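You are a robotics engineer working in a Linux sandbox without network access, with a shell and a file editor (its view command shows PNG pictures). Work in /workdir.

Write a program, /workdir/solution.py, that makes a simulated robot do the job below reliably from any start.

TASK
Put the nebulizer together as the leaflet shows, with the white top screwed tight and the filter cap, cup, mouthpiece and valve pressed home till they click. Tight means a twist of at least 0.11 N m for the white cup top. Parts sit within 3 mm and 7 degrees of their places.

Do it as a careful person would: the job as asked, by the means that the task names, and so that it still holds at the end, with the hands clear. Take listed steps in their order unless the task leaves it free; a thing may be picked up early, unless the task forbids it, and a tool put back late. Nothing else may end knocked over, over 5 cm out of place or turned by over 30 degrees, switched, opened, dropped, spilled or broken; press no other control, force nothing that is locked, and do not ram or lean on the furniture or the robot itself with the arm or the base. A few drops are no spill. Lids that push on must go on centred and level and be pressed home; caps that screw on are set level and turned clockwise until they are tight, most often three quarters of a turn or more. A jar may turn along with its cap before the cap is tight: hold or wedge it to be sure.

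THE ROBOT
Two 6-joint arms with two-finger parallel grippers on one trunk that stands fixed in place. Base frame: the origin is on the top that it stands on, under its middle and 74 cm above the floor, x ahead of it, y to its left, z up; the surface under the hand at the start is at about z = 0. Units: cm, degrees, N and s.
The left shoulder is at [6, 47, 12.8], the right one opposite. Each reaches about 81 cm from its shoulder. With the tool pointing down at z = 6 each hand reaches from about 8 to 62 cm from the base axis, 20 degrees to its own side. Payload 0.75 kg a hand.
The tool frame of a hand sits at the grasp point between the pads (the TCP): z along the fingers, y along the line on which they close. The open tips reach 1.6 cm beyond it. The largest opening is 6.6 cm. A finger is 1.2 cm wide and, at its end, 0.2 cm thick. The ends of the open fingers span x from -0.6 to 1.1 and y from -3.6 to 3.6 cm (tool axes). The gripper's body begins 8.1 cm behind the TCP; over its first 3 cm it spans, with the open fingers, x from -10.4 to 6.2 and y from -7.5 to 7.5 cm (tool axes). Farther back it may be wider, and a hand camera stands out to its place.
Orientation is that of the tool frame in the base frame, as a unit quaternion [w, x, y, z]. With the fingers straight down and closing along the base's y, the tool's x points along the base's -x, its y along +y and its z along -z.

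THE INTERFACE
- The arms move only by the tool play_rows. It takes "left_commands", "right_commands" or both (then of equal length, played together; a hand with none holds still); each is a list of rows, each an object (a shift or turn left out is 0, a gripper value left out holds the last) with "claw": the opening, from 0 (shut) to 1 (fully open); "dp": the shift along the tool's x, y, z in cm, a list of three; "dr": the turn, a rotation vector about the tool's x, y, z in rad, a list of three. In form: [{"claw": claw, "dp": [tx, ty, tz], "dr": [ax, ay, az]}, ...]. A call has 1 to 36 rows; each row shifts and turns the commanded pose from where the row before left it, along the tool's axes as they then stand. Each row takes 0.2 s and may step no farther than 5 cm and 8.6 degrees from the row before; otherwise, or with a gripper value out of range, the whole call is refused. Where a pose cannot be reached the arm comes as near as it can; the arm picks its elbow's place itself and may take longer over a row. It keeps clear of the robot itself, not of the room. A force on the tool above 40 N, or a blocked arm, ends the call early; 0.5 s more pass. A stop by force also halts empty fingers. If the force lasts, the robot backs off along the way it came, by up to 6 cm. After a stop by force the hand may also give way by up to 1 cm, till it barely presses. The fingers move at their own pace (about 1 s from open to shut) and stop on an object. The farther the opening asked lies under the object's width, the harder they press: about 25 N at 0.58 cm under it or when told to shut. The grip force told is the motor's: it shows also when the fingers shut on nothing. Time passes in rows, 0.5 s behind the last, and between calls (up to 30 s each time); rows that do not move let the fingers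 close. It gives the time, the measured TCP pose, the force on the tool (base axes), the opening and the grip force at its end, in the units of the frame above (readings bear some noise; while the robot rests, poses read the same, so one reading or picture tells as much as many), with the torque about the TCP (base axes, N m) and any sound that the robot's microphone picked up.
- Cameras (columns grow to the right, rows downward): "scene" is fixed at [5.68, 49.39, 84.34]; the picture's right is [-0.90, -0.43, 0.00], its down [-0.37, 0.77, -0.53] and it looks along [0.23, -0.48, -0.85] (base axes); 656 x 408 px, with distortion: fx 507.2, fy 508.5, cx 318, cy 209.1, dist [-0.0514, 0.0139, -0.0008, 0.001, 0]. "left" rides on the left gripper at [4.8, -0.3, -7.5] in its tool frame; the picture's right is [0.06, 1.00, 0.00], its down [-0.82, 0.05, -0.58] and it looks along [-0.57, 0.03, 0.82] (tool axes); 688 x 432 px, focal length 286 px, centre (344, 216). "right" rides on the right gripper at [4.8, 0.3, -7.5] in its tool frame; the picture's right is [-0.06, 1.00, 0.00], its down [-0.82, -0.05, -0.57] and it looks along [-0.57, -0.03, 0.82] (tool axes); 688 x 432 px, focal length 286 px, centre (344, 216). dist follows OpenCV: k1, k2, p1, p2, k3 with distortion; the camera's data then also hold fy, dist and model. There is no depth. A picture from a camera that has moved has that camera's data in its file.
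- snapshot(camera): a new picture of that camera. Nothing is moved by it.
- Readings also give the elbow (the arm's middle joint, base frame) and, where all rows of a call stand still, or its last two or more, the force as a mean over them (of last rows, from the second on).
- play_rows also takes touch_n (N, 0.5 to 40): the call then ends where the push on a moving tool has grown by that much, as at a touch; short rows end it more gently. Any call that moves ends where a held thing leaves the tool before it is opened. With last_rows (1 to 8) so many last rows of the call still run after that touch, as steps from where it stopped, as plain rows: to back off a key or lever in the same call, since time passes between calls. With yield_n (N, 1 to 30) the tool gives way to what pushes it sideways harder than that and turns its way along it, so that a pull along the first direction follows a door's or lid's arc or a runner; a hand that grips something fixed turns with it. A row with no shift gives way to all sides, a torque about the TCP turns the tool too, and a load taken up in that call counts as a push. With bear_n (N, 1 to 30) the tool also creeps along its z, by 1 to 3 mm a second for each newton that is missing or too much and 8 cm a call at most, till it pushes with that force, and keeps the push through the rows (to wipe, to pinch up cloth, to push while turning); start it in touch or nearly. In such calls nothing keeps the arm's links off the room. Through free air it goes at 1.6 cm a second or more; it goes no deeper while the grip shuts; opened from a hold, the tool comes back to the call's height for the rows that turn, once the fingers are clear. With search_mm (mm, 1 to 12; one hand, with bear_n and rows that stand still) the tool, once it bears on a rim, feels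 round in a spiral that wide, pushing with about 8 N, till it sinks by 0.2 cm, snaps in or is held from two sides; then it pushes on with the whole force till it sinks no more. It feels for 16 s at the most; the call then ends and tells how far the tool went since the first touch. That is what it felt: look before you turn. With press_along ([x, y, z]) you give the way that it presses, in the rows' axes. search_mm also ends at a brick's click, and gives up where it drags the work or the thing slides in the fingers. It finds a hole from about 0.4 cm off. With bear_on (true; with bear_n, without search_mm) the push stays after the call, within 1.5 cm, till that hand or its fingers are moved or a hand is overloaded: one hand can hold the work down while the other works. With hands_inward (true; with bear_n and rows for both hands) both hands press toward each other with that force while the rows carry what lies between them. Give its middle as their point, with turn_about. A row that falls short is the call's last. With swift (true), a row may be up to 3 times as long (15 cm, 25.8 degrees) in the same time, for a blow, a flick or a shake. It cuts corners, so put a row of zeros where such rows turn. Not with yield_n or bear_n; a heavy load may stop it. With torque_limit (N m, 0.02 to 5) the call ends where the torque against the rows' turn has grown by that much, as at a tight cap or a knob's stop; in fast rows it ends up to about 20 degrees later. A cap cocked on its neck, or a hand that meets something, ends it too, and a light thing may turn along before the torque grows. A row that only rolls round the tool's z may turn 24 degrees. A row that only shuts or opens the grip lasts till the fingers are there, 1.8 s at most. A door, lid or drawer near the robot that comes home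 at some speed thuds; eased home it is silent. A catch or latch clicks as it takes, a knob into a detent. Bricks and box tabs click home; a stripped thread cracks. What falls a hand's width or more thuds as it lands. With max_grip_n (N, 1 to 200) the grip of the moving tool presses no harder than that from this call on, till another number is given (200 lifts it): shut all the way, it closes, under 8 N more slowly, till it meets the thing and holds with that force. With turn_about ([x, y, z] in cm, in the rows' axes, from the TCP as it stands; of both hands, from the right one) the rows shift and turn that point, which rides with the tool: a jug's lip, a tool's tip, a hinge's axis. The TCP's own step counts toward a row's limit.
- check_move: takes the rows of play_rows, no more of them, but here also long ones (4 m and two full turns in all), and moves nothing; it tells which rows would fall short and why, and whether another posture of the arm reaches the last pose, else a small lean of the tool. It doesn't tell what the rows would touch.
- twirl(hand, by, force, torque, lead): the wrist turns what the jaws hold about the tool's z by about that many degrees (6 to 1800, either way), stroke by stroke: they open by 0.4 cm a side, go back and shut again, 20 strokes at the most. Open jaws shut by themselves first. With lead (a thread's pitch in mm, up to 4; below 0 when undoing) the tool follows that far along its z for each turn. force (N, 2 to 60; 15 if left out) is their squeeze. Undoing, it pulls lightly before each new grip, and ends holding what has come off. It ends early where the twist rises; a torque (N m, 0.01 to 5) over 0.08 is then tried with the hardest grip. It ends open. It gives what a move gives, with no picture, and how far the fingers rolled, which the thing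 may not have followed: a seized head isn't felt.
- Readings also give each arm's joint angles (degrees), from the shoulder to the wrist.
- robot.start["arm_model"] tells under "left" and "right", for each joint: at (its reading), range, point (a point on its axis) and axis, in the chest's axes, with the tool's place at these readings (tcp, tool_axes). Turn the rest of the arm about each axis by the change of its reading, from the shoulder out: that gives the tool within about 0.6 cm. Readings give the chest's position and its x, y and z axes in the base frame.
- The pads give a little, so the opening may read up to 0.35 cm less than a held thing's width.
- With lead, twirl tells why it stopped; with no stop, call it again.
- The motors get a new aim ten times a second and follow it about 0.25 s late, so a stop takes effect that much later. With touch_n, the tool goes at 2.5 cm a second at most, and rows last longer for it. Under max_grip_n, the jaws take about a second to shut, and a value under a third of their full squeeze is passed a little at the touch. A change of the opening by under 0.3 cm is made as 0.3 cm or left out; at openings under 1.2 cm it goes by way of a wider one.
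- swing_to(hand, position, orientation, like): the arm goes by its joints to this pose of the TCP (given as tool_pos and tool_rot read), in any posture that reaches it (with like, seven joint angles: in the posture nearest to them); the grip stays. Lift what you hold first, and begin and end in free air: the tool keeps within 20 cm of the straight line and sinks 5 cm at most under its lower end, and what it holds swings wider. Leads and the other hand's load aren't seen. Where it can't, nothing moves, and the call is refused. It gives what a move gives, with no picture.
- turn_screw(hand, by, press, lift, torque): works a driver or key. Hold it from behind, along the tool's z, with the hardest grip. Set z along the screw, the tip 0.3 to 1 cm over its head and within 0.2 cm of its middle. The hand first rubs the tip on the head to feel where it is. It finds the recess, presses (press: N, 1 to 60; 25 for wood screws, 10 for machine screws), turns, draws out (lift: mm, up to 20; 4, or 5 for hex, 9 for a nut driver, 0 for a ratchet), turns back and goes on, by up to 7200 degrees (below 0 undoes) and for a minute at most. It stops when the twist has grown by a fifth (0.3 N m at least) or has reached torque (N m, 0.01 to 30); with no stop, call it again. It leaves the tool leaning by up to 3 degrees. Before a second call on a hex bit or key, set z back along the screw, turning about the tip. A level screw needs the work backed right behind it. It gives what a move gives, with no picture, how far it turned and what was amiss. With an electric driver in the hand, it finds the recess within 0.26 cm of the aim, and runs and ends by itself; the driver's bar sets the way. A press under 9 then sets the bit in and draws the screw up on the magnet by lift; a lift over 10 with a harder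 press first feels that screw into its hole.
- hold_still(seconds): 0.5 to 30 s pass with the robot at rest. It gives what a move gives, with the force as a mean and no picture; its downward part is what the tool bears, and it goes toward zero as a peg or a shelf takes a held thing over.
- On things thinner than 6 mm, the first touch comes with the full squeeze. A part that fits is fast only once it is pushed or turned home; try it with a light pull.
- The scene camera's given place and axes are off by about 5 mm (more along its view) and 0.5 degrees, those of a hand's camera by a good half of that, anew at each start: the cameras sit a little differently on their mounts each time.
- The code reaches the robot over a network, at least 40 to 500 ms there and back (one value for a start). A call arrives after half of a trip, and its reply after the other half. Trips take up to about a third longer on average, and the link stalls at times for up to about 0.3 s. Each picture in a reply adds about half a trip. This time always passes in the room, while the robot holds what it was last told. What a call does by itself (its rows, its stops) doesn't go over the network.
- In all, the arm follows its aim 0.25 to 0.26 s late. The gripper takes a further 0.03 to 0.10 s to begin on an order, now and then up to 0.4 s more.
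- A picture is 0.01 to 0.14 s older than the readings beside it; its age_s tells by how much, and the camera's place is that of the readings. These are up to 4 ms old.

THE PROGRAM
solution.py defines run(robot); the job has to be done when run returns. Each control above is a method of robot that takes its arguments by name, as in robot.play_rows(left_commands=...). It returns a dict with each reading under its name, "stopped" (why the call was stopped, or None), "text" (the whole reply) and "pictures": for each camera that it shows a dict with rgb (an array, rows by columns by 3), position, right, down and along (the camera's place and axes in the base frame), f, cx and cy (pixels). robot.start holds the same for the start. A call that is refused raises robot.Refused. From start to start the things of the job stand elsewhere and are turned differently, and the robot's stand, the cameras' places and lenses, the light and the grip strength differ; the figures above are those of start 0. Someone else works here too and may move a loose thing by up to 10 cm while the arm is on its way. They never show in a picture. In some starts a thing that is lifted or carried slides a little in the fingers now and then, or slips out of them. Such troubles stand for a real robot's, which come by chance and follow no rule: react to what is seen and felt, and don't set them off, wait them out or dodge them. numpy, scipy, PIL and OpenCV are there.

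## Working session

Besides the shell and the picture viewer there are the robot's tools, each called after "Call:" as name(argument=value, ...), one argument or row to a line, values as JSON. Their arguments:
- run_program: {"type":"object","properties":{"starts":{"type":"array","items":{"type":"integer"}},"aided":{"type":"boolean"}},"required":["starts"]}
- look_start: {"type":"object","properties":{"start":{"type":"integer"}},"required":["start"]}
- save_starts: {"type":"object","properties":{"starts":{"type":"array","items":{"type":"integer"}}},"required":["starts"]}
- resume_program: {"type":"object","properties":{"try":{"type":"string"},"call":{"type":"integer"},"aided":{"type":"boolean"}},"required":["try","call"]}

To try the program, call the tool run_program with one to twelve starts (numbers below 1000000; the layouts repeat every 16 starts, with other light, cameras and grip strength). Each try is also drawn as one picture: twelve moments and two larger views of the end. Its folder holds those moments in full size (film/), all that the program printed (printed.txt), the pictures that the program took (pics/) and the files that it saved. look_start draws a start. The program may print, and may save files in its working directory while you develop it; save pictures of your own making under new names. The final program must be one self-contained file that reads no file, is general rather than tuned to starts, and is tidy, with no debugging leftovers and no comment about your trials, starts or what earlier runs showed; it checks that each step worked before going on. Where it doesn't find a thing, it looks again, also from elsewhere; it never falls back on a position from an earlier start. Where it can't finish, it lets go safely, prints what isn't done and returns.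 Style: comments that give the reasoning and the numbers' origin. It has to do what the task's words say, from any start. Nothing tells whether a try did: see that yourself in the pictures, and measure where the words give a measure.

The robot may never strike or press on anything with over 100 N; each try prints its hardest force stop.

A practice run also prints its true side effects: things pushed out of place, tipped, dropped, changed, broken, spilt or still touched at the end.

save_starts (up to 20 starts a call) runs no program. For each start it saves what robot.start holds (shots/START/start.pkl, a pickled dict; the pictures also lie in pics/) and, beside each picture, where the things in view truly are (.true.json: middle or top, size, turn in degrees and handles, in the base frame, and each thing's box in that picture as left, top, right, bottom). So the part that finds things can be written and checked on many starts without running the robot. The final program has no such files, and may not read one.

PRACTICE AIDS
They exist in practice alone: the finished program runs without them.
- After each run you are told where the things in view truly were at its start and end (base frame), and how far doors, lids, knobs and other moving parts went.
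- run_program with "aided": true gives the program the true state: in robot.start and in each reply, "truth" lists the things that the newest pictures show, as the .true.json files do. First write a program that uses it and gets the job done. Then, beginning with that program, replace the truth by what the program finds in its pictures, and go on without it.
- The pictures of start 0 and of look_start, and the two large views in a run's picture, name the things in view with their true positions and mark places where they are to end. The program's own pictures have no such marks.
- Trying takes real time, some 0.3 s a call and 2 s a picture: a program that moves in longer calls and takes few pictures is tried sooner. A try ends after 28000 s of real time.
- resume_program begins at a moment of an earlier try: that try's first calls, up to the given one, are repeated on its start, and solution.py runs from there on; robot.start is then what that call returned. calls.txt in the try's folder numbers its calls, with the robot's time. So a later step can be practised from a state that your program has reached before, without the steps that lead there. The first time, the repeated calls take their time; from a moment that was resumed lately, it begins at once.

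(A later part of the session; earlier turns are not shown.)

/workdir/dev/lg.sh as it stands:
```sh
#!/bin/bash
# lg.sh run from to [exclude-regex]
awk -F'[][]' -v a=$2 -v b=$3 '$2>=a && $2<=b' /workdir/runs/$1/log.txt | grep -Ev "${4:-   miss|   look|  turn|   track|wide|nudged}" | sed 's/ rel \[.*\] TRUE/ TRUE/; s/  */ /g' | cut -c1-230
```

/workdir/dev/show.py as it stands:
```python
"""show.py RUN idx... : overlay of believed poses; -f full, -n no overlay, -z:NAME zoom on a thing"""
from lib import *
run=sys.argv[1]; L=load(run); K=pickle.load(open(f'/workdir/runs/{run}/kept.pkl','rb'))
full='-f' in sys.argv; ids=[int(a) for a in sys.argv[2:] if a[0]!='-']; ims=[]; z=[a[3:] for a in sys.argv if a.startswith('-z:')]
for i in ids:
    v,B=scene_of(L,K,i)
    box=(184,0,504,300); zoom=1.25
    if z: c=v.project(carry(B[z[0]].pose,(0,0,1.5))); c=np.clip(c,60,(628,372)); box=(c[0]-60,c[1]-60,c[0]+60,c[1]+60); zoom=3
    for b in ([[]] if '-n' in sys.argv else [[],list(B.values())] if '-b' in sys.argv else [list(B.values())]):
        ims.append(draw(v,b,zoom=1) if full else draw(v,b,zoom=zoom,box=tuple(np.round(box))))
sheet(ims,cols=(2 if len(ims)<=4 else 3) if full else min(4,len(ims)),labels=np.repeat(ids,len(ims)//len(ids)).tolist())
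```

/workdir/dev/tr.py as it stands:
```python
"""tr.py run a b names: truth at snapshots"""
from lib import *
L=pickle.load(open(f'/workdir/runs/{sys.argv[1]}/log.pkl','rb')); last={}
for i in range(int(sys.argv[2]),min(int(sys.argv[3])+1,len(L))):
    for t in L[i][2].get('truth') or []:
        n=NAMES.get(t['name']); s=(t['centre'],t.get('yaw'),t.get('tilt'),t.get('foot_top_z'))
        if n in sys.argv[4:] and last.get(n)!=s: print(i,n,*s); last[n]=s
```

View /tmp/a.png

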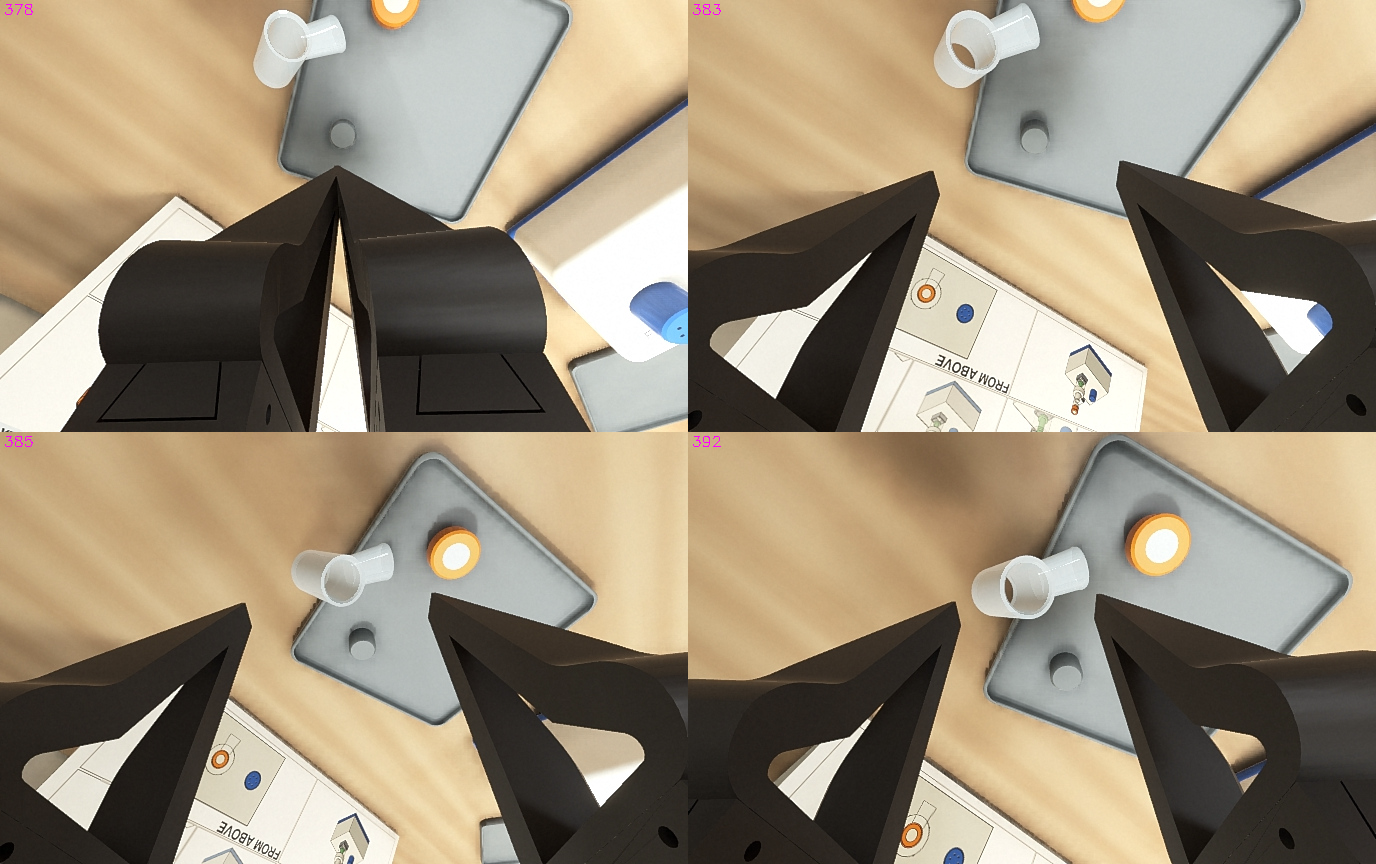

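```bash
cd /workdir && dev/lg.sh 011_start2 448 512 "miss|turn|nudged|wide|look|push|track"; python3 dev/tr.py 011_start2 484 570 mouthpiece | head -20; echo; dev/lg.sh 011_start0 358 474 "miss|turn|nudged|wide|look|track";  python3 dev/tr.py 011_start0 385 474 mouthpiece compressor | head -30
```

```text
[448] off top [ 0.03 -0.02 -0.1 ] 0.1 -131.1
[448] == fit mouthpiece 0
[448] off mouthpiece [-29.65 5.67 -13.59] 0.1 -44.6
[448] plan 0.82 right 10
[457] EST mouthpiece [ 38.37 -34.62 0.42] yaw 61.4 tilt 0.0 TRUE [36.0, -34.5, 2.7] yaw -91.0 tilt 0 z [0.4, 4.9]
[458] shut 2.74 22.9
[473] in 1.0 [ 0.06 0.07 -0.11 -0.45 0.04 0.31] [10.7, 15.4, 8.3]
[474] in 0.5 [ 0.04 0.02 0.3 0.17 -0.35 0.37] [8.8, 14.3, 10.1]
[475] in 0.0 [ 0.03 0.02 0.16 0.36 -0.51 0.17] [7.7, 10.8, 11.4]
[481] rest [-0.08 -0.1 -0.09 0.62 0.28 -0.04]
[485] EST mouthpiece [35.43 -4.63 14.38] yaw 107.6 tilt 0.6 TRUE [33.6, -5.5, 16.6] yaw -45.0 tilt 1 z [14.3, 18.9]
[485] off mouthpiece [-0.05 0.06 0.42] 0.5 1.4
[485] press mouthpiece right 5
[495] on [ 0.01 0.07 -0.03 -0.04 0.02 -0.03]
[506] # play_rows ['heard: snap']
[510] EST mouthpiece [35.45 -4.67 14.02] yaw 107.5 tilt 0.5 TRUE [33.7, -5.5, 16.2] yaw -45.0 tilt 1 z [13.8, 18.5]
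[510] off mouthpiece [-0.07 0.05 0.06] 0.4 1.3
[510] == fit valve 0
[510] off valve [-26.7 13.82 -17.37] 0.1 -106.3
[510] plan 0.96 right 10
484 mouthpiece [33.6, -5.5, 16.6] -45.0 1 [14.3, 18.9]
496 mouthpiece [33.6, -5.5, 16.6] -45.0 1 [14.2, 18.9]
497 mouthpiece [33.6, -5.6, 16.6] -45.0 2 [14.2, 18.9]
500 mouthpiece [33.6, -5.6, 16.5] -45.0 2 [14.2, 18.9]
502 mouthpiece [33.7, -5.6, 16.5] -45.0 2 [14.2, 18.9]
505 mouthpiece [33.7, -5.5, 16.5] -45.0 1 [14.1, 18.8]
506 mouthpiece [33.7, -5.5, 16.1] -45.0 1 [13.8, 18.5]
507 mouthpiece [33.7, -5.5, 16.2] -45.0 1 [13.8, 18.5]
535 mouthpiece [33.7, -5.5, 16.2] -45.0 1 [13.9, 18.4]
537 mouthpiece [33.6, -5.5, 16.2] -45.0 1 [13.9, 18.4]
538 mouthpiece [33.6, -5.5, 16.1] -45.0 1 [13.8, 18.5]
539 mouthpiece [33.6, -5.6, 16.1] -45.0 1 [13.8, 18.5]
542 mouthpiece [33.6, -5.6, 16.1] -45.0 1 [13.8, 18.4]
555 mouthpiece [33.6, -5.6, 16.1] -45.0 1 [13.9, 18.4]
556 mouthpiece [33.6, -5.6, 16.1] -45.0 1 [13.8, 18.5]
557 mouthpiece [33.6, -5.6, 16.1] -45.0 1 [13.8, 18.4]
560 mouthpiece [33.6, -5.6, 16.1] -45.0 0 [13.9, 18.4]
562 mouthpiece [33.6, -5.6, 16.2] -45.0 0 [13.9, 18.4]

[358] off top [ 0.01 -0.02 -0.09] 0.1 71.2
[358] == fit mouthpiece 0
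[358] off mouthpiece [ 9.51 -23. -13.62] 0.0 -69.6
[358] plan 2.37 right 28
[368] EST mouthpiece [ 36.81 -18.83 0.36] yaw -85.9 tilt 0.0 TRUE [35.5, -19.0, 2.7] yaw -86.0 tilt 0 z [0.4, 4.9]
[369] shut 2.68 25.2
[384] in 1.0 [-0.06 0.02 0.94 0.92 -0.38 0.05] [1.4, 4.1, 6.6]
[384] push [0. 0. 0.] 4.8 None 2.68
[385] push [-0.06 -0.15 -0.61] 5.8 [-4.19, -8.99, 0.01] 2.68
[386] push [-0. -0.15 -0.78] 6.8 [1.13, 0.57, 5.96] 2.68
[387] push [ 0.04 -0.11 -1.25] 6.3 [5.12, 7.89, 10.53] 2.68
[388] push [ 0.03 -0.14 -1.28] 9.0 [0.01, -1.8, 6.31] 2.68
[389] push [ 0.03 -0.12 -1.82] 8.5 [1.49, -0.24, 7.02] 2.68
[390] push [ 0.03 -0.13 -1.84] 11.0 [0.73, -2.39, 8.18] 2.68
[391] push [ 0.03 -0.14 -1.86] 13.4 [5.15, 6.53, 14.08] 2.68
[393] rest [ 0.01 -0.1 -0.03 -0.07 -0.39 -0.13]
[397] EST mouthpiece [34.16 5.86 14.35] yaw -15.8 tilt 0.2 TRUE [33.9, 4.4, 16.7] yaw -15.0 tilt 3 z [14.4, 19.1]
[397] off mouthpiece [ 0.04 -0.08 0.39] 0.2 0.3
[397] press mouthpiece left 0
[408] on [ 0.06 0.03 0.13 -0.05 -0.18 -0.19]
[408] push [0. 0. 0.] 0.9 None 2.27
[409] push [-0.01 0.01 -0. ] 4.4 [9.16, -11.21, 6.02] 2.27
[410] push [-0.08 0.05 -0.04] 7.7 [3.25, -4.18, 3.34] 2.25
[411] push [-0.1 0.05 -0.05] 10.6 [8.13, -10.42, 10.17] 2.27
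[412] push [-0.11 0.05 -0.07] 13.3 [5.5, -7.77, 10.94] 2.25
[413] push [ 0.04 0.12 -0.41] 13.3 [5.22, -4.98, 7.73] 2.21
[414] push [ 0.06 0.15 -0.58] 14.7 [-2.11, 6.16, 1.08] 2.21
[415] push [ 0.06 0.15 -0.59] 16.7 [-4.77, 10.13, 0.95] 2.2
[416] push [ 0.06 0.14 -0.6 ] 18.7 [1.4, 1.9, 9.76] 2.2
[417] push [ 0.08 0.1 -0.62] 20.7 [-3.13, 9.41, 7.2] 2.18
[418] push [ 0.09 0.08 -0.63] 23.2 [5.8, -2.74, 17.76] 2.16
[419] push [ 0.08 0.05 -0.67] 25.5 [9.71, -6.6, 23.89] 2.14
[420] push [ 0.08 0.09 -0.71] 28.2 [-4.23, 13.27, 11.12] 2.18
[421] push [ 0.04 0.02 -1.51] 24.9 [9.82, -6.81, 23.06] 2.14
[422] push [ 0.03 0.02 -1.52] 28.2 [3.3, 3.34, 16.71] 2.16
[423] push [ 0.03 0.02 -1.53] 31.5 [3.03, 3.32, 19.65] 2.16
[424] push [ 0.02 0.02 -1.54] 34.9 [9.07, -5.94, 28.3] 2.18
[425] # play_rows ['stopped in row 4 (left hand): the force on the tool passed its limit at 40 N (the readings are from after the stop); the commanded pose is now the measured one']
[429] EST mouthpiece [34.15 5.84 14.43] yaw -16.2 tilt 0.5 TRUE [33.3, 2.7, 16.6] yaw -16.0 tilt 3 z [14.2, 19.0]
[429] TROUBLE the mouthpiece did not click
[431] == fit mouthpiece 1
[431] -- find compressor
[433] -- find mouthpiece
[435] search mouthpiece 0.32 [31.46 -3.53 0.3 ]
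[437] search mouthpiece 0.38 [26.06 -4.43 0.3 ]
[439] search mouthpiece 0.34 [30.36 -3.53 0.3 ]
[441] search mouthpiece 0.64 [51.91 -1.88 0.3 ]
[448] off mouthpiece [ 19.38 2.09 -13.82] 0.0 100.6
[448] plan 2.95 left 28
[451] TROUBLE something has been moved
[453] == fit mouthpiece 2
[453] -- find mouthpiece
[457] search mouthpiece 0.37 [53.28 2.56 0.3 ]
[461] search mouthpiece 0.46 [58.38 0.91 0.3 ]
[464] search mouthpiece 0.36 [52.93 2.56 0.3 ]
[466] search mouthpiece 0.62 [68.18 1.96 0.3 ]
[469] # play_rows ['stopped in row 2 (left hand): the force on the tool passed its limit at 41 N (the readings are from after the stop); the commanded pose is now the measured one']
[469] TROUBLE the left arm met something on its way
[471] == fit mouthpiece 3
[471] -- find mouthpiece
[473] search mouthpiece 0.49 [73.56 -4.37 0.3 ]
[473] Traceback (most recent call last):
385 compressor [30.9, 6.9, 4.6] -16.0 0 [0.0, 9.1]
385 mouthpiece [33.8, 4.3, 18.0] -16.0 1 [15.7, 20.3]
386 mouthpiece [33.8, 4.4, 17.8] -16.0 2 [15.5, 20.2]
387 mouthpiece [33.9, 4.4, 17.4] -16.0 2 [15.0, 19.7]
388 mouthpiece [33.9, 4.4, 17.3] -16.0 2 [14.9, 19.7]
389 mouthpiece [33.9, 4.4, 16.8] -15.0 3 [14.4, 19.2]
390 mouthpiece [33.9, 4.4, 16.8] -15.0 3 [14.4, 19.1]
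391 mouthpiece [33.9, 4.4, 16.7] -15.0 3 [14.4, 19.1]
410 mouthpiece [33.9, 4.4, 16.7] -16.0 3 [14.4, 19.1]
411 mouthpiece [33.9, 4.4, 16.7] -16.0 3 [14.3, 19.1]
417 mouthpiece [33.9, 4.4, 16.7] -16.0 4 [14.2, 19.1]
419 mouthpiece [33.9, 4.4, 16.6] -16.0 4 [14.2, 19.1]
421 compressor [30.8, 6.4, 4.6] -19.0 0 [0.0, 9.1]
421 mouthpiece [33.8, 3.8, 16.6] -10.0 3 [14.2, 19.0]
423 mouthpiece [33.8, 3.8, 16.6] -11.0 4 [14.1, 19.0]
425 mouthpiece [33.8, 3.8, 16.5] -11.0 4 [14.1, 19.0]
426 mouthpiece [33.8, 3.8, 16.6] -10.0 3 [14.1, 19.0]
427 mouthpiece [33.8, 3.8, 16.6] -10.0 2 [14.2, 19.0]
428 compressor [30.5, 5.6, 4.6] -24.0 0 [0.0, 9.1]
428 mouthpiece [33.3, 2.7, 16.6] -16.0 3 [14.2, 19.0]
430 mouthpiece [33.3, 2.7, 16.6] -16.0 2 [14.2, 19.0]
```

```bash
cd /workdir && grep "mouth" runs/011_start2/log.txt | grep -v "== fit" | awk '{print}' | sed 's/.*\(\[[0-9]*\]\).*\(mouth[a-z]*[= ][0-9.]*\).*/\1\2/' | tr '\n' ' ' | cut -c1-1200; python3 dev/show.py 011_start2 457 -z:mouthpiece -b; cp /tmp/a.png /tmp/b.png;  python3 dev/show.py 011_start0 383 393 397 400 407 429; python3 -c "
import cv2,numpy as np
a=cv2.imread('/tmp/a.png'); b=cv2.imread('/tmp/b.png'); a[375:375+b.shape[0],800:800+b.shape[1]]=b; cv2.imwrite('/tmp/a.png',a)"
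```

```text
[7]mouthpiece 0.78 [10]mouth=0.69 [20]mouthpiece  [71]mouth=0.65 [171]mouth=0.71 [173]mouthpiece 0.15 [173]mouth=0.15 [175]mouthpiece 0.09 [175]mouth=0.09 [177]mouthpiece 0.08 [177]mouth=0.08 [179]mouthpiece 0.11 [179]mouth=0.11 [185]mouthpiece 0.03 [185]mouth=0.03 [187]mouth=0.64 [189]mouth=0.60 [243]mouth=0.94 [245]mouth=0.97 [247]mouth=0.94 [252]mouth=0.97 [448]mouthpiece  [451]mouth=0.69 [453]mouth=0.66 [455]mouth=0.69 [457]mouth=0.70 [457]mouthpiece  [483]mouthpiece 0.52 [483]mouth=0.52 [485]mouth=0.70 [485]mouthpiece  [485]mouthpiece  [485]mouthpiece  [487]mouth=0.64 [490]mouth=0.73 [492]mouth=0.74 [494]mouth=0.74 [510]mouth=0.68 [510]mouthpiece  [510]mouthpiece  
```

View /tmp/a.png

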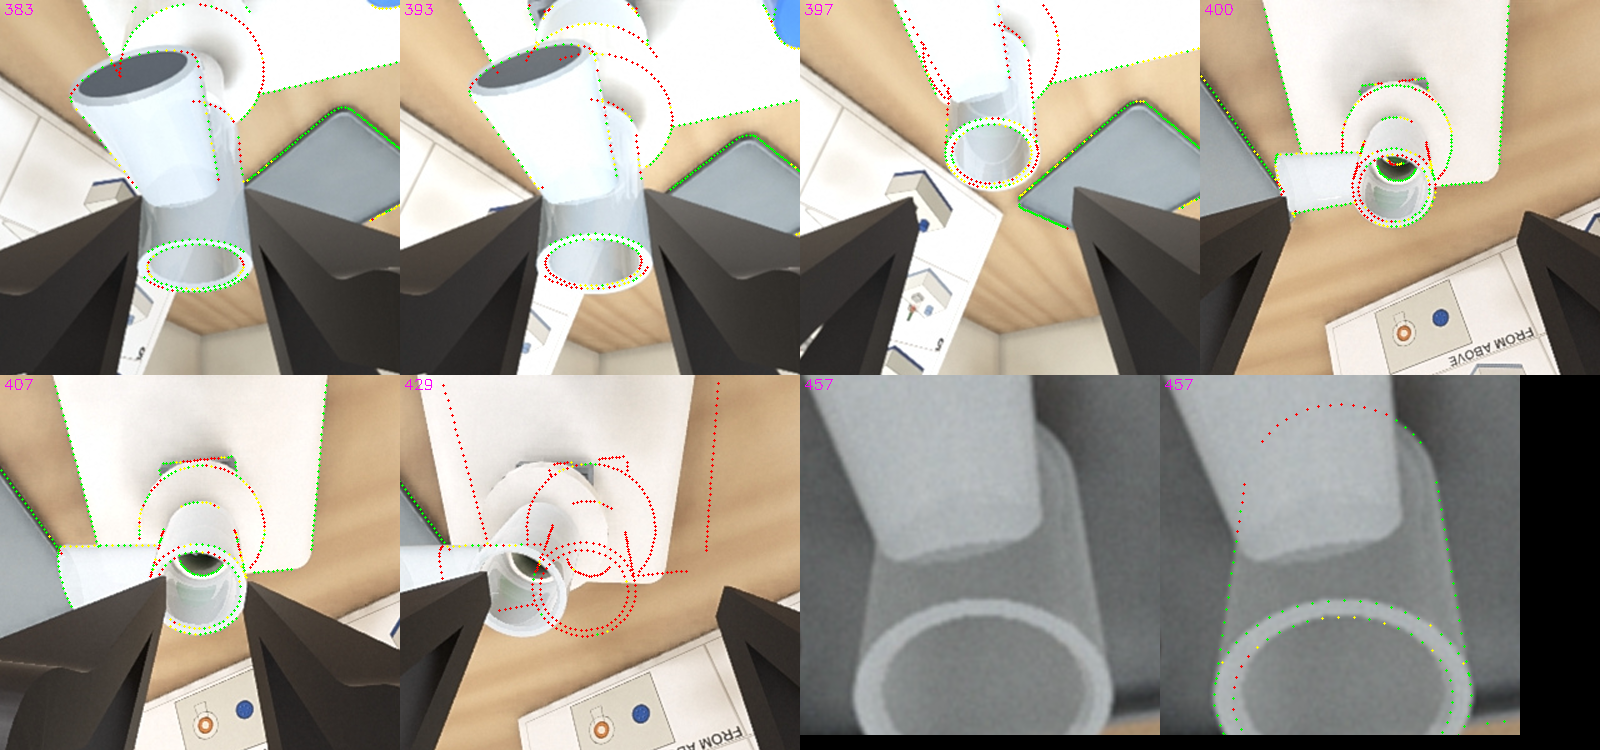

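```bash
cd /workdir && wc -l src/*.py dev/*.py && cat src/10_geometry.py src/20_shape.py src/30_models.py src/35_parts.py
```

```text
    75 src/10_geometry.py
   164 src/20_shape.py
   167 src/30_models.py
    25 src/35_parts.py
   182 src/40_vision.py
   237 src/50_arm.py
   178 src/60_world.py
   109 src/70_plan.py
   407 src/80_job.py
    23 dev/a2.py
    14 dev/a3.py
    24 dev/a4.py
    48 dev/ba.py
    71 dev/base.py
     7 dev/build.py
    20 dev/c1.py
    32 dev/c2.py
     7 dev/c3.py
    44 dev/e1.py
    45 dev/e2.py
    25 dev/e3.py
     5 dev/ed.py
    17 dev/f1.py
    21 dev/f2.py
    21 dev/f3.py
    22 dev/f4.py
    11 dev/f5.py
    36 dev/f6.py
    23 dev/f7.py
    15 dev/f8.py
    12 dev/h0.py
    20 dev/h1.py
    12 dev/h2.py
    10 dev/h3.py
    14 dev/j1.py
    20 dev/k1.py
    13 dev/k2.py
    65 dev/lib.py
    10 dev/m1.py
    22 dev/m2.py
   102 dev/models_v0.py
    22 dev/o1.py
    22 dev/p1.py
    10 dev/p2.py
    40 dev/rec.py
    25 dev/sheet.py
    11 dev/show.py
    11 dev/slides.py
    32 dev/t1.py
     7 dev/tr.py
   131 dev/vision_v0.py
  2686 total
import copy
from collections import namedtuple
from functools import partial

import cv2
import numpy as np
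from scipy.spatial.transform import Rotation

UP = np.array([0.0, 0.0, 1.0])


# --------------------------------------------------------------------------
# Geometry. Poses are 4 x 4 matrices; lengths are in cm, angles in degrees.
# --------------------------------------------------------------------------

def shift(x, y, z):
    pose = np.eye(4)
    pose[:3, 3] = x, y, z
    return pose


def turn(axis, degrees):
    """A turn about "x", "y" or "z"."""
    i, j = {"x": (1, 2), "y": (2, 0), "z": (0, 1)}[axis]
    cos, sin = np.cos(np.radians(degrees)), np.sin(np.radians(degrees))
    pose = np.eye(4)
    pose[i, i], pose[i, j], pose[j, i], pose[j, j] = cos, -sin, sin, cos
    return pose


def inverse(pose):
    result = np.eye(4)
    result[:3, :3] = pose[:3, :3].T
    result[:3, 3] = -pose[:3, :3].T @ pose[:3, 3]
    return result


def carry(pose, points):
    return np.asarray(points, float) @ pose[:3, :3].T + pose[:3, 3]


def nudged(pose, step):
    """The pose shifted by step[:3] and turned about its origin by step[3:]."""
    result = pose.copy()
    result[:3, :3] = Rotation.from_rotvec(step[3:], degrees=True).as_matrix() @ pose[:3, :3]
    result[:3, 3] += step[:3]
    return result


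def step_between(first, second):
    """The step for which nudged(first, step) is second."""
    turned = Rotation.from_matrix(second[:3, :3] @ first[:3, :3].T)
    return np.r_[second[:3, 3] - first[:3, 3], turned.as_rotvec(degrees=True)]


def heading(vector):
    return float(np.degrees(np.arctan2(vector[1], vector[0])))


def tilt_of(pose):
    return float(np.degrees(np.arccos(np.clip(pose[2, 2], -1, 1))))


def wrapped(angle, period=360.0):
    return (angle + period / 2) % period - period / 2


def lattice(xs, ys, zs):
    return np.array([(x, y, z) for x in xs for y in ys for z in zs], float)


def unit(vectors):
    return vectors / (np.linalg.norm(vectors, axis=-1, keepdims=True) + 1e-12)


# --------------------------------------------------------------------------
# Models of the things: the edges that they show and the solids that hide edges.
# --------------------------------------------------------------------------

# How an edge looks: a channel of View, and whether that channel is higher (1)
# or lower (-1) inside the edge than outside it; 0 allows either.
BRIGHT, DARK, EITHER = (0, 1), (0, -1), (0, 0)
BLUE, ORANGE, GREEN, GRAY = (1, 1), (1, -1), (2, 1), (3, 1)


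def loop(radius, core, spacing):
    """Points and outward normals round a rectangle of half sizes `core`,
    grown by `radius`: a circle if the core is 0, a rectangle if the radius is."""
    points, normals = [], []
    for quarter in range(4):
        out, along = turn("z", 90 * quarter)[:3, :2].T
        depth, length = core if quarter % 2 == 0 else core[::-1]
        count = int(2 * length / spacing)
        for share in (np.arange(count) + 0.5) / max(count, 1):
            points.append(out * (depth + radius) + along * length * (2 * share - 1))
            normals.append(out)
        count = int(np.ceil(1.5 * radius / spacing))
        for angle in (np.arange(count) + 0.5) / max(count, 1) * np.pi / 2:
            normal = out * np.cos(angle) + along * np.sin(angle)
            points.append(out * depth + along * length + normal * radius)
            normals.append(normal)
    return np.array(points), np.array(normals)


class Shape:
    """A thing in its own frame: origin in the middle of its foot, z up."""

    def __init__(self):
        self.edges, self.tubes, self.boxes = [], [], []
        self.spouted = False   # round, but for its last edge

    def with_edges(self, edges):
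        shape = Shape()
        shape.edges, shape.tubes, shape.boxes = edges, self.tubes, self.boxes
        return shape

    def joined(self, other, offset):
        """One shape of this and another, which stands at `offset`."""
        offset = np.array(offset, float)

        def moved(seen_from, eye):
            points, *rest = seen_from(eye - offset)
            return points + offset, *rest
        shape = self.with_edges(
            self.edges + [(partial(moved, seen_from), look) for seen_from, look in other.edges])
        shape.tubes = self.tubes + [(low + offset[2], high + offset[2], inner, outer, at + offset[:2])
                                    for low, high, inner, outer, at in other.tubes]
        shape.boxes = self.boxes + [(low + offset, high + offset) for low, high in other.boxes]
        return shape

    def rim(self, z, radius, look, side="all", at=(0, 0), core=(0, 0), hole=False,
            spacing=0.16):
        """A level edge. It may count only where its wall faces the eye ("near")
        or faces away ("far"). A "crease" is a near edge whose wall is seen
        broadly enough to be told from the wall's other edge."""
        points, normals = loop(radius, core, spacing)
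        points = points + (*at, z)
        normals = -normals if hole else normals
        tangents = np.cross(UP, normals)
        low, high = {"all": (-2, 2), "near": (0, 2), "far": (-2, 0), "crease": (0.17, 2)}[side]

        def seen_from(eye):
            facing = np.sum(unit(eye - points) * normals, 1)
            return points, tangents, normals, (facing > low) & (facing <= high)
        self.edges.append((seen_from, look))

    def line(self, first, last, outward, look, spacing=0.16):
        first, last = np.array(first, float), np.array(last, float)
        count = int(np.ceil(np.linalg.norm(last - first) / spacing))
        points = first + np.outer((np.arange(count) + 0.5) / count, last - first)
        fixed = (points, np.tile(unit(last - first), (count, 1)),
                 np.tile(np.array(outward, float), (count, 1)), np.ones(count, bool))
        self.edges.append((lambda eye: fixed, look))

    def flanks(self, low, high, radius, look, at=(0, 0)):
        """The two outlines of an upright cylinder."""
        count = int(np.ceil((high - low) / 0.25))
        heights = np.tile(low + (np.arange(count) + 0.5) / count * (high - low), 2)

        def seen_from(eye):
            offset = eye[:2] - at
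            distance = np.hypot(*offset)
            spread = np.arccos(radius / max(distance, radius))
            angles = np.arctan2(offset[1], offset[0]) + np.repeat([spread, -spread], count)
            normals = np.c_[np.cos(angles), np.sin(angles), np.zeros(2 * count)]
            points = normals * radius + (*at, 0) + np.outer(heights, UP)
            broad = distance > radius + 0.1 * abs(eye[2] - high)
            return points, np.tile(UP, (2 * count, 1)), normals, np.full(2 * count, broad)
        self.edges.append((seen_from, look))

    def shoulder(self, z, radius, core, rounding, look, spacing):
        """The outline of a rounded upper edge whose middle line lies at z."""
        middles, outward = loop(radius, core, spacing)
        tangents = np.cross(UP, outward)

        def seen_from(eye):
            level, height = np.sum((eye - middles) * outward, 1), eye[2] - z
            angle = np.arctan2(height, level) - np.arccos(
                np.minimum(rounding / np.hypot(level, height), 1))
            normals = outward * np.cos(angle)[:, None] + np.outer(np.sin(angle), UP)
            return middles + z * UP + rounding * normals, tangents, normals, angle > 0.05
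        self.edges.append((seen_from, look))

    def stub(self, root, end, look, count=12):
        """The outline of a convex stub between two rings of points."""
        middle, tangents = end.mean(0), unit(np.roll(end, -1, 0) - np.roll(end, 1, 0))
        outward = unit(end - middle)
        walls = np.cross(np.roll(end, -1, 0) - end, end - root)
        walls *= np.sign(walls[0] @ outward[0])
        face = unit(np.cross(outward[0], tangents[0]))
        face *= np.sign(face @ (end[0] - root[0]))
        shares = np.tile((np.arange(count) + 0.5) / count, 2)[:, None]

        def seen_from(eye):
            facing = np.sum((eye - end) * walls, 1) > 0
            change = facing.astype(int) - np.roll(facing, 1)
            at = np.repeat([change.argmax(), change.argmin()], count)
            return (np.r_[end, root[at] + shares * (end - root)[at]],
                    np.r_[tangents, unit(end - root)[at]], np.r_[outward + face, outward[at]],
                    np.r_[facing != ((eye - middle) @ face > 0), change[at] != 0])
        self.edges.append((seen_from, look))

    def tube(self, low, high, inner, outer, at=(0, 0)):
        self.tubes.append((low, high, inner, outer, np.array(at, float)))

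    def box(self, low, high):
        self.boxes.append((np.array(low, float), np.array(high, float)))

    def outline(self, eye):
        """Points, tangents, outward normals, whether each counts, and its look."""
        pieces = [(*piece, np.tile(look, (len(piece[0]), 1)))
                  for piece, look in ((seen_from(eye), look) for seen_from, look in self.edges)]
        return [np.concatenate(column) for column in zip(*pieces)]

    def hides(self, eye, points, grow):
        """Which points lie behind the solids, these being grown by `grow`."""
        rays = eye - points + 1e-9
        hidden = np.zeros(len(points), bool)
        for low, high in self.boxes:
            ends = np.stack([(low - grow - points) / rays, (high + grow - points) / rays])
            hidden |= np.maximum(ends.min(0).max(1), 0) < np.minimum(ends.max(0).min(1), 1)
        for low, high, inner, outer, at in self.tubes:
            ends = (np.array([[low - grow], [high + grow]]) - points[:, 2]) / rays[:, 2]
            enter, leave = np.maximum(ends.min(0), 0), np.minimum(ends.max(0), 1)
            flat, way = points[:, :2] - at, rays[:, :2]
            closest = np.clip(-np.sum(flat * way, 1) / np.sum(way * way, 1), enter, leave)
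            radii = np.linalg.norm(flat + way * np.stack([closest, enter, leave])[..., None], axis=2)
            hidden |= (enter < leave) & (radii[0] < outer + grow) & (radii.max(0) > inner - grow)
        return hidden

    def distance(self, points):
        """How far the nearest of the points is from the solids."""
        gaps = [np.maximum(low - points, points - high) for low, high in self.boxes]
        for low, high, inner, outer, at in self.tubes:
            polar = np.c_[np.linalg.norm(points[:, :2] - at, axis=1), points[:, 2]]
            gaps.append(np.maximum((inner, low) - polar, polar - (outer, high)))
        return min((np.linalg.norm(np.maximum(gap, 0), axis=1).min() for gap in gaps), default=99.0)


# The finger on the tool's +y side, with its pad at y = 0: its outline as the hand's
# camera sees it, from the root of the pad over the tip to the back of the knuckle.
FINGER_OUTLINE = np.array([
    (-3.85, 1.01, -9.0), (-0.18, 0.03, 1.6), (0.79, 0.03, 1.6), (0.79, 0.16, 1.6),
    (1.57, 1.7, -2.0), (1.75, 2.0, -3.2), (1.75, 9.0, -3.2), (1.75, 9.0, -9.0)])


def fingers_shape(width):
    shape = Shape()
    for side in (1, -1):
        root, far, near, outer, back = (FINGER_OUTLINE[:5] + (0, width / 2, 0)) * (1, side, 1)
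        shape.line(far, (far + root) / 2, (0, -side, 0), DARK)
        shape.line(far, near, UP, DARK, spacing=0.08)
        shape.line(outer, back, (1, 0, 0), DARK)
    return shape


def compressor_shape(deck=7.81, hx=8.48, hy=6.48, rounding=1.06, base=0.65, bx=8.47, by=6.48, sx=3.5, sy=0.0, so=1.845, si=1.45, st=9.08,
                     sit=8.88, fx=-4.5, fy=0.0, fo=1.29, fi=0.96, ft=8.68, fit=8.48, dot=0.37):
    shape = Shape()
    core = (hx - rounding, hy - rounding)
    shape.shoulder(deck - rounding, 0, core, rounding, BRIGHT, 0.29)
    shape.rim(base, 0.5, BLUE, "crease", core=(bx - 0.5, by - 0.5), spacing=0.47)
    shape.box((-core[0], -core[1], 0), (*core, deck))
    shape.box((-hx + 0.1, -hy + 0.1, base + 0.1), (hx - 0.1, hy - 0.1, deck - rounding))
    at = (sx, sy)
    shape.rim(st, 0, DARK, "far", at, (so, so), spacing=0.17)
    shape.rim(st, 0, BRIGHT, "crease", at, (so, so), spacing=0.17)
    shape.rim(deck, 0, DARK, "near", at, (so, so), spacing=0.17)
    shape.rim(sit, 0, DARK, "far", at, (si, si), hole=True, spacing=0.17)
    shape.rim(deck, 0, DARK, "near", at, (si, si), hole=True, spacing=0.17)
    shape.rim(deck, dot, DARK, at=at, spacing=0.1)
    for sign in (-1, 1):
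        for inner, top in ((si, sit), (si + 0.15, st)):
            a, b = sorted((sign * inner, sign * so))
            shape.box((sx + a, sy - so, deck), (sx + b, sy + so, top))
            shape.box((sx - so, sy + a, deck), (sx + so, sy + b, top))
    at = (fx, fy)
    shape.rim(ft, fo, DARK, "far", at)
    shape.rim(ft, fo, BRIGHT, "crease", at)
    shape.rim(deck, fo, DARK, "near", at)
    shape.rim(fit, fi, DARK, "far", at, hole=True)
    shape.rim(deck, fi, DARK, "near", at, hole=True)
    shape.tube(deck, fit, fi, fo, at)
    shape.tube(deck, ft, fi + 0.12, fo, at)
    for x in (-6.3, -5.61, -5.23, -4.44, -3.9, -3.2):
        for side in (-1, 1):
            shape.line((x + 0.075 * side, -3.35, deck), (x + 0.075 * side, -2.65, deck), (side, 0, 0), DARK)
    return shape


def tray_shape(half=8.485, corner=1.25, top=1.02, foot=8.44, footz=0.37):
    shape = Shape()
    shape.rim(top, corner, GRAY, "far", core=(half - corner,) * 2, spacing=0.3)
    shape.rim(footz, corner, GRAY, "near", core=(foot - corner,) * 2, spacing=0.3)
    return shape


def leaflet_shape():
    shape = Shape()
    shape.line((-21, -9.62, 0.45), (21, -9.62, 0.45), -UP, BRIGHT, 0.6)
    for side in (-1, 1):
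        shape.line((side * 21, -9.62, 0.45), (side * 21, 5.3, 26.4), (side, 0, 0), BRIGHT, 0.6)
    for z in range(2, 27, 4):   # the sheet leans back by 30 degrees
        shape.box((-20.8, -9.6 + 0.575 * z, 0), (20.8, 9.6, z))
    return shape


def filter_shape(r=0.905, h=2.0):
    shape = Shape()
    shape.rim(h, r, BRIGHT, spacing=0.1)
    shape.rim(0, r, EITHER, "crease")
    shape.flanks(0, h, r, EITHER)
    shape.tube(0, h, -1, r)
    return shape


def squeezed_filter_shape(width, across):
    """Between the fingers the felt is oval, and it lies in the hand's shadow."""
    shape = Shape()
    oval = loop(0.9, (0, 0), 0.1)[0]
    oval -= max(1 - width / 1.8, 0) * np.outer(oval @ across, across)
    shape.stub(oval + UP, oval + 2 * UP, EITHER, 4)
    shape.stub(oval + UP, oval, EITHER, 4)
    shape.tube(0, 2, -1, 0.6)
    return shape


def cap_shape(r=1.645, h=2.3, low=0.04):
    shape = Shape()
    shape.rim(h, r, BLUE, "far")
    shape.rim(h, r, EITHER, "crease")
    shape.rim(low, r, BLUE, "near")
    shape.flanks(low, h, r, BLUE)
    shape.tube(low, h, -1, r)
    return shape


def cup_shape(ro=2.08, ri=1.89, h=5.77, foot=1.28, floor=1.94, rb=2.09, sole=0.0):
    shape = Shape()
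    shape.rim(h, ro, BRIGHT, "far")
    shape.rim(h, ri, BRIGHT, hole=True)
    shape.rim(floor, rb, EITHER, "crease")
    shape.flanks(floor, h - 1, rb, EITHER)
    shape.tube(floor, h, ri, rb)
    shape.tube(floor, floor + 0.2, -1, rb)
    shape.box((-foot, -foot, 0), (foot, foot, floor))
    return shape


def foot_shape():
    """The bevels of the cup's square foot, which shine through its clear plastic."""
    shape = Shape()
    shape.rim(0.03, 0, BRIGHT, "near", core=(1.36, 1.36), spacing=0.08)
    for corner in lattice((-1.33, 1.33), (-1.33, 1.33), [0]):
        shape.line(corner, corner + 1.8 * UP, np.cross(UP, corner), BRIGHT, 0.08)
    shape.box((-1.21, -1.21, 0), (1.21, 1.21, 2))
    shape.tube(1.85, 5.8, -1, 2.25)
    return shape


def baffle_shape(r0=1.19, h0=0.25, r1=0.7, h1=3.0, r2=0.57, h=4.9):
    shape = Shape()
    shape.rim(0.05, r0, GREEN, "near")
    shape.rim(h0, r0, GREEN, "far")
    shape.rim(h, r2, GREEN, spacing=0.1)
    shape.flanks(h1, h, r2, GREEN)
    shape.tube(0.05, h0, -1, r0)
    shape.tube(0, h1, -1, r1)
    shape.tube(0, h, -1, r2)
    return shape


def top_shape(r=2.5, h0=1.4, ro=1.05, ri=0.858, h=3.4):
    shape = Shape()
    shape.rim(h0, r, EITHER)
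    shape.rim(0, r, EITHER, "crease")
    shape.rim(h, ri, BRIGHT, hole=True, spacing=0.1)
    shape.tube(0, h0, -1, r)
    shape.tube(0, h, ri, ro)
    return shape


def mouthpiece_shape(ro=1.42, ri=1.215, h=4.5, y0=-1.2, z0=2.92, a0=0.93, b0=0.59, y1=-4.22, z1=2.92, a1=1.17, b1=0.69, lean=0.0):
    shape = Shape()
    shape.rim(h, ro, EITHER)
    shape.rim(h, ri, BRIGHT, hole=True)
    shape.rim(0, ro, EITHER, "crease")
    shape.flanks(0, h, ro, EITHER)
    circle = loop(1, (0, 0), 0.15)[0][:, [0, 2, 1]]
    shape.stub(circle * (a0, 0, b0) + (0, y0, z0), carry(turn("x", lean), circle * (a1, 0, b1)) + (0, y1, z1), EITHER, 16)
    shape.spouted = True
    shape.tube(0, h, ri, ro)
    shape.box((-0.85, -4.0, 2.7), (0.85, -1.2, 3.1))
    return shape


def valve_shape(r=1.494, low=0.72, high=1.7, dot=0.82, h=1.85):
    shape = Shape()
    shape.rim(high, r, ORANGE, "far")
    shape.rim(low, r, ORANGE, "near")
    shape.flanks(low, high, r, ORANGE)
    shape.rim(h, dot, BLUE)
    shape.tube(low, high, -1, r)
    return shape


# seat: the part's final place on the compressor.   proud: how far above it the part
# rests before it is pressed or screwed home.   entry: how far it sinks to come to rest.
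# period: the turn after which it fits again (0: it is round).
# pinch, width, grip: the height and width at which it is held, and how hard (N).
# enough: the share of its edges that a picture must confirm.
Part = namedtuple("Part", "shape seat proud entry height period pinch width grip enough")

PARTS = {   # in the leaflet's order
    "filter": Part(filter_shape(), (-4.5, 0, 7.8), 0, 0.9, 2.0, 0, 1.3, 1.8, 6, 0.7),
    "cap": Part(cap_shape(), (-4.5, 0, 7.8), 0.1, 1.9, 2.45, 0, 0.9, 3.3, 25, 0.7),
    "cup": Part(cup_shape(), (3.5, 0, 7.8), 0.1, 1.2, 5.8, 90, 4.0, 4.2, 25, 0.55),
    "baffle": Part(baffle_shape(), (3.5, 0, 9.8), 0, 3.8, 5.0, 0, 3.9, 1.2, 20, 0.6),
    "top": Part(top_shape(), (3.5, 0, 12.5), 0.6, 1.8, 3.4, 0, 0.6, 5.0, 20, 0.7),
    "mouthpiece": Part(mouthpiece_shape(), (3.5, 0, 13.95), 0.45, 1.5, 4.5, 360, 2.8, 2.85, 25, 0.6),
    "valve": Part(valve_shape(), (3.5, 0, 17.75), 0.4, 0.3, 1.85, 0, 0.9, 3.0, 25, 0.7),
}

# The parts that click: the opening at which the fingertips press on them, and how
# deep the tapered tips then stand in an open rim.
CLICKING = {"cap": (1.3, 0), "cup": (2.8, 0.7), "mouthpiece": (2.25, 0), "valve": (1.3, 0)}

FURNITURE = {"compressor": compressor_shape(), "leaflet": leaflet_shape(),
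             "left tray": tray_shape(), "right tray": tray_shape()}
```

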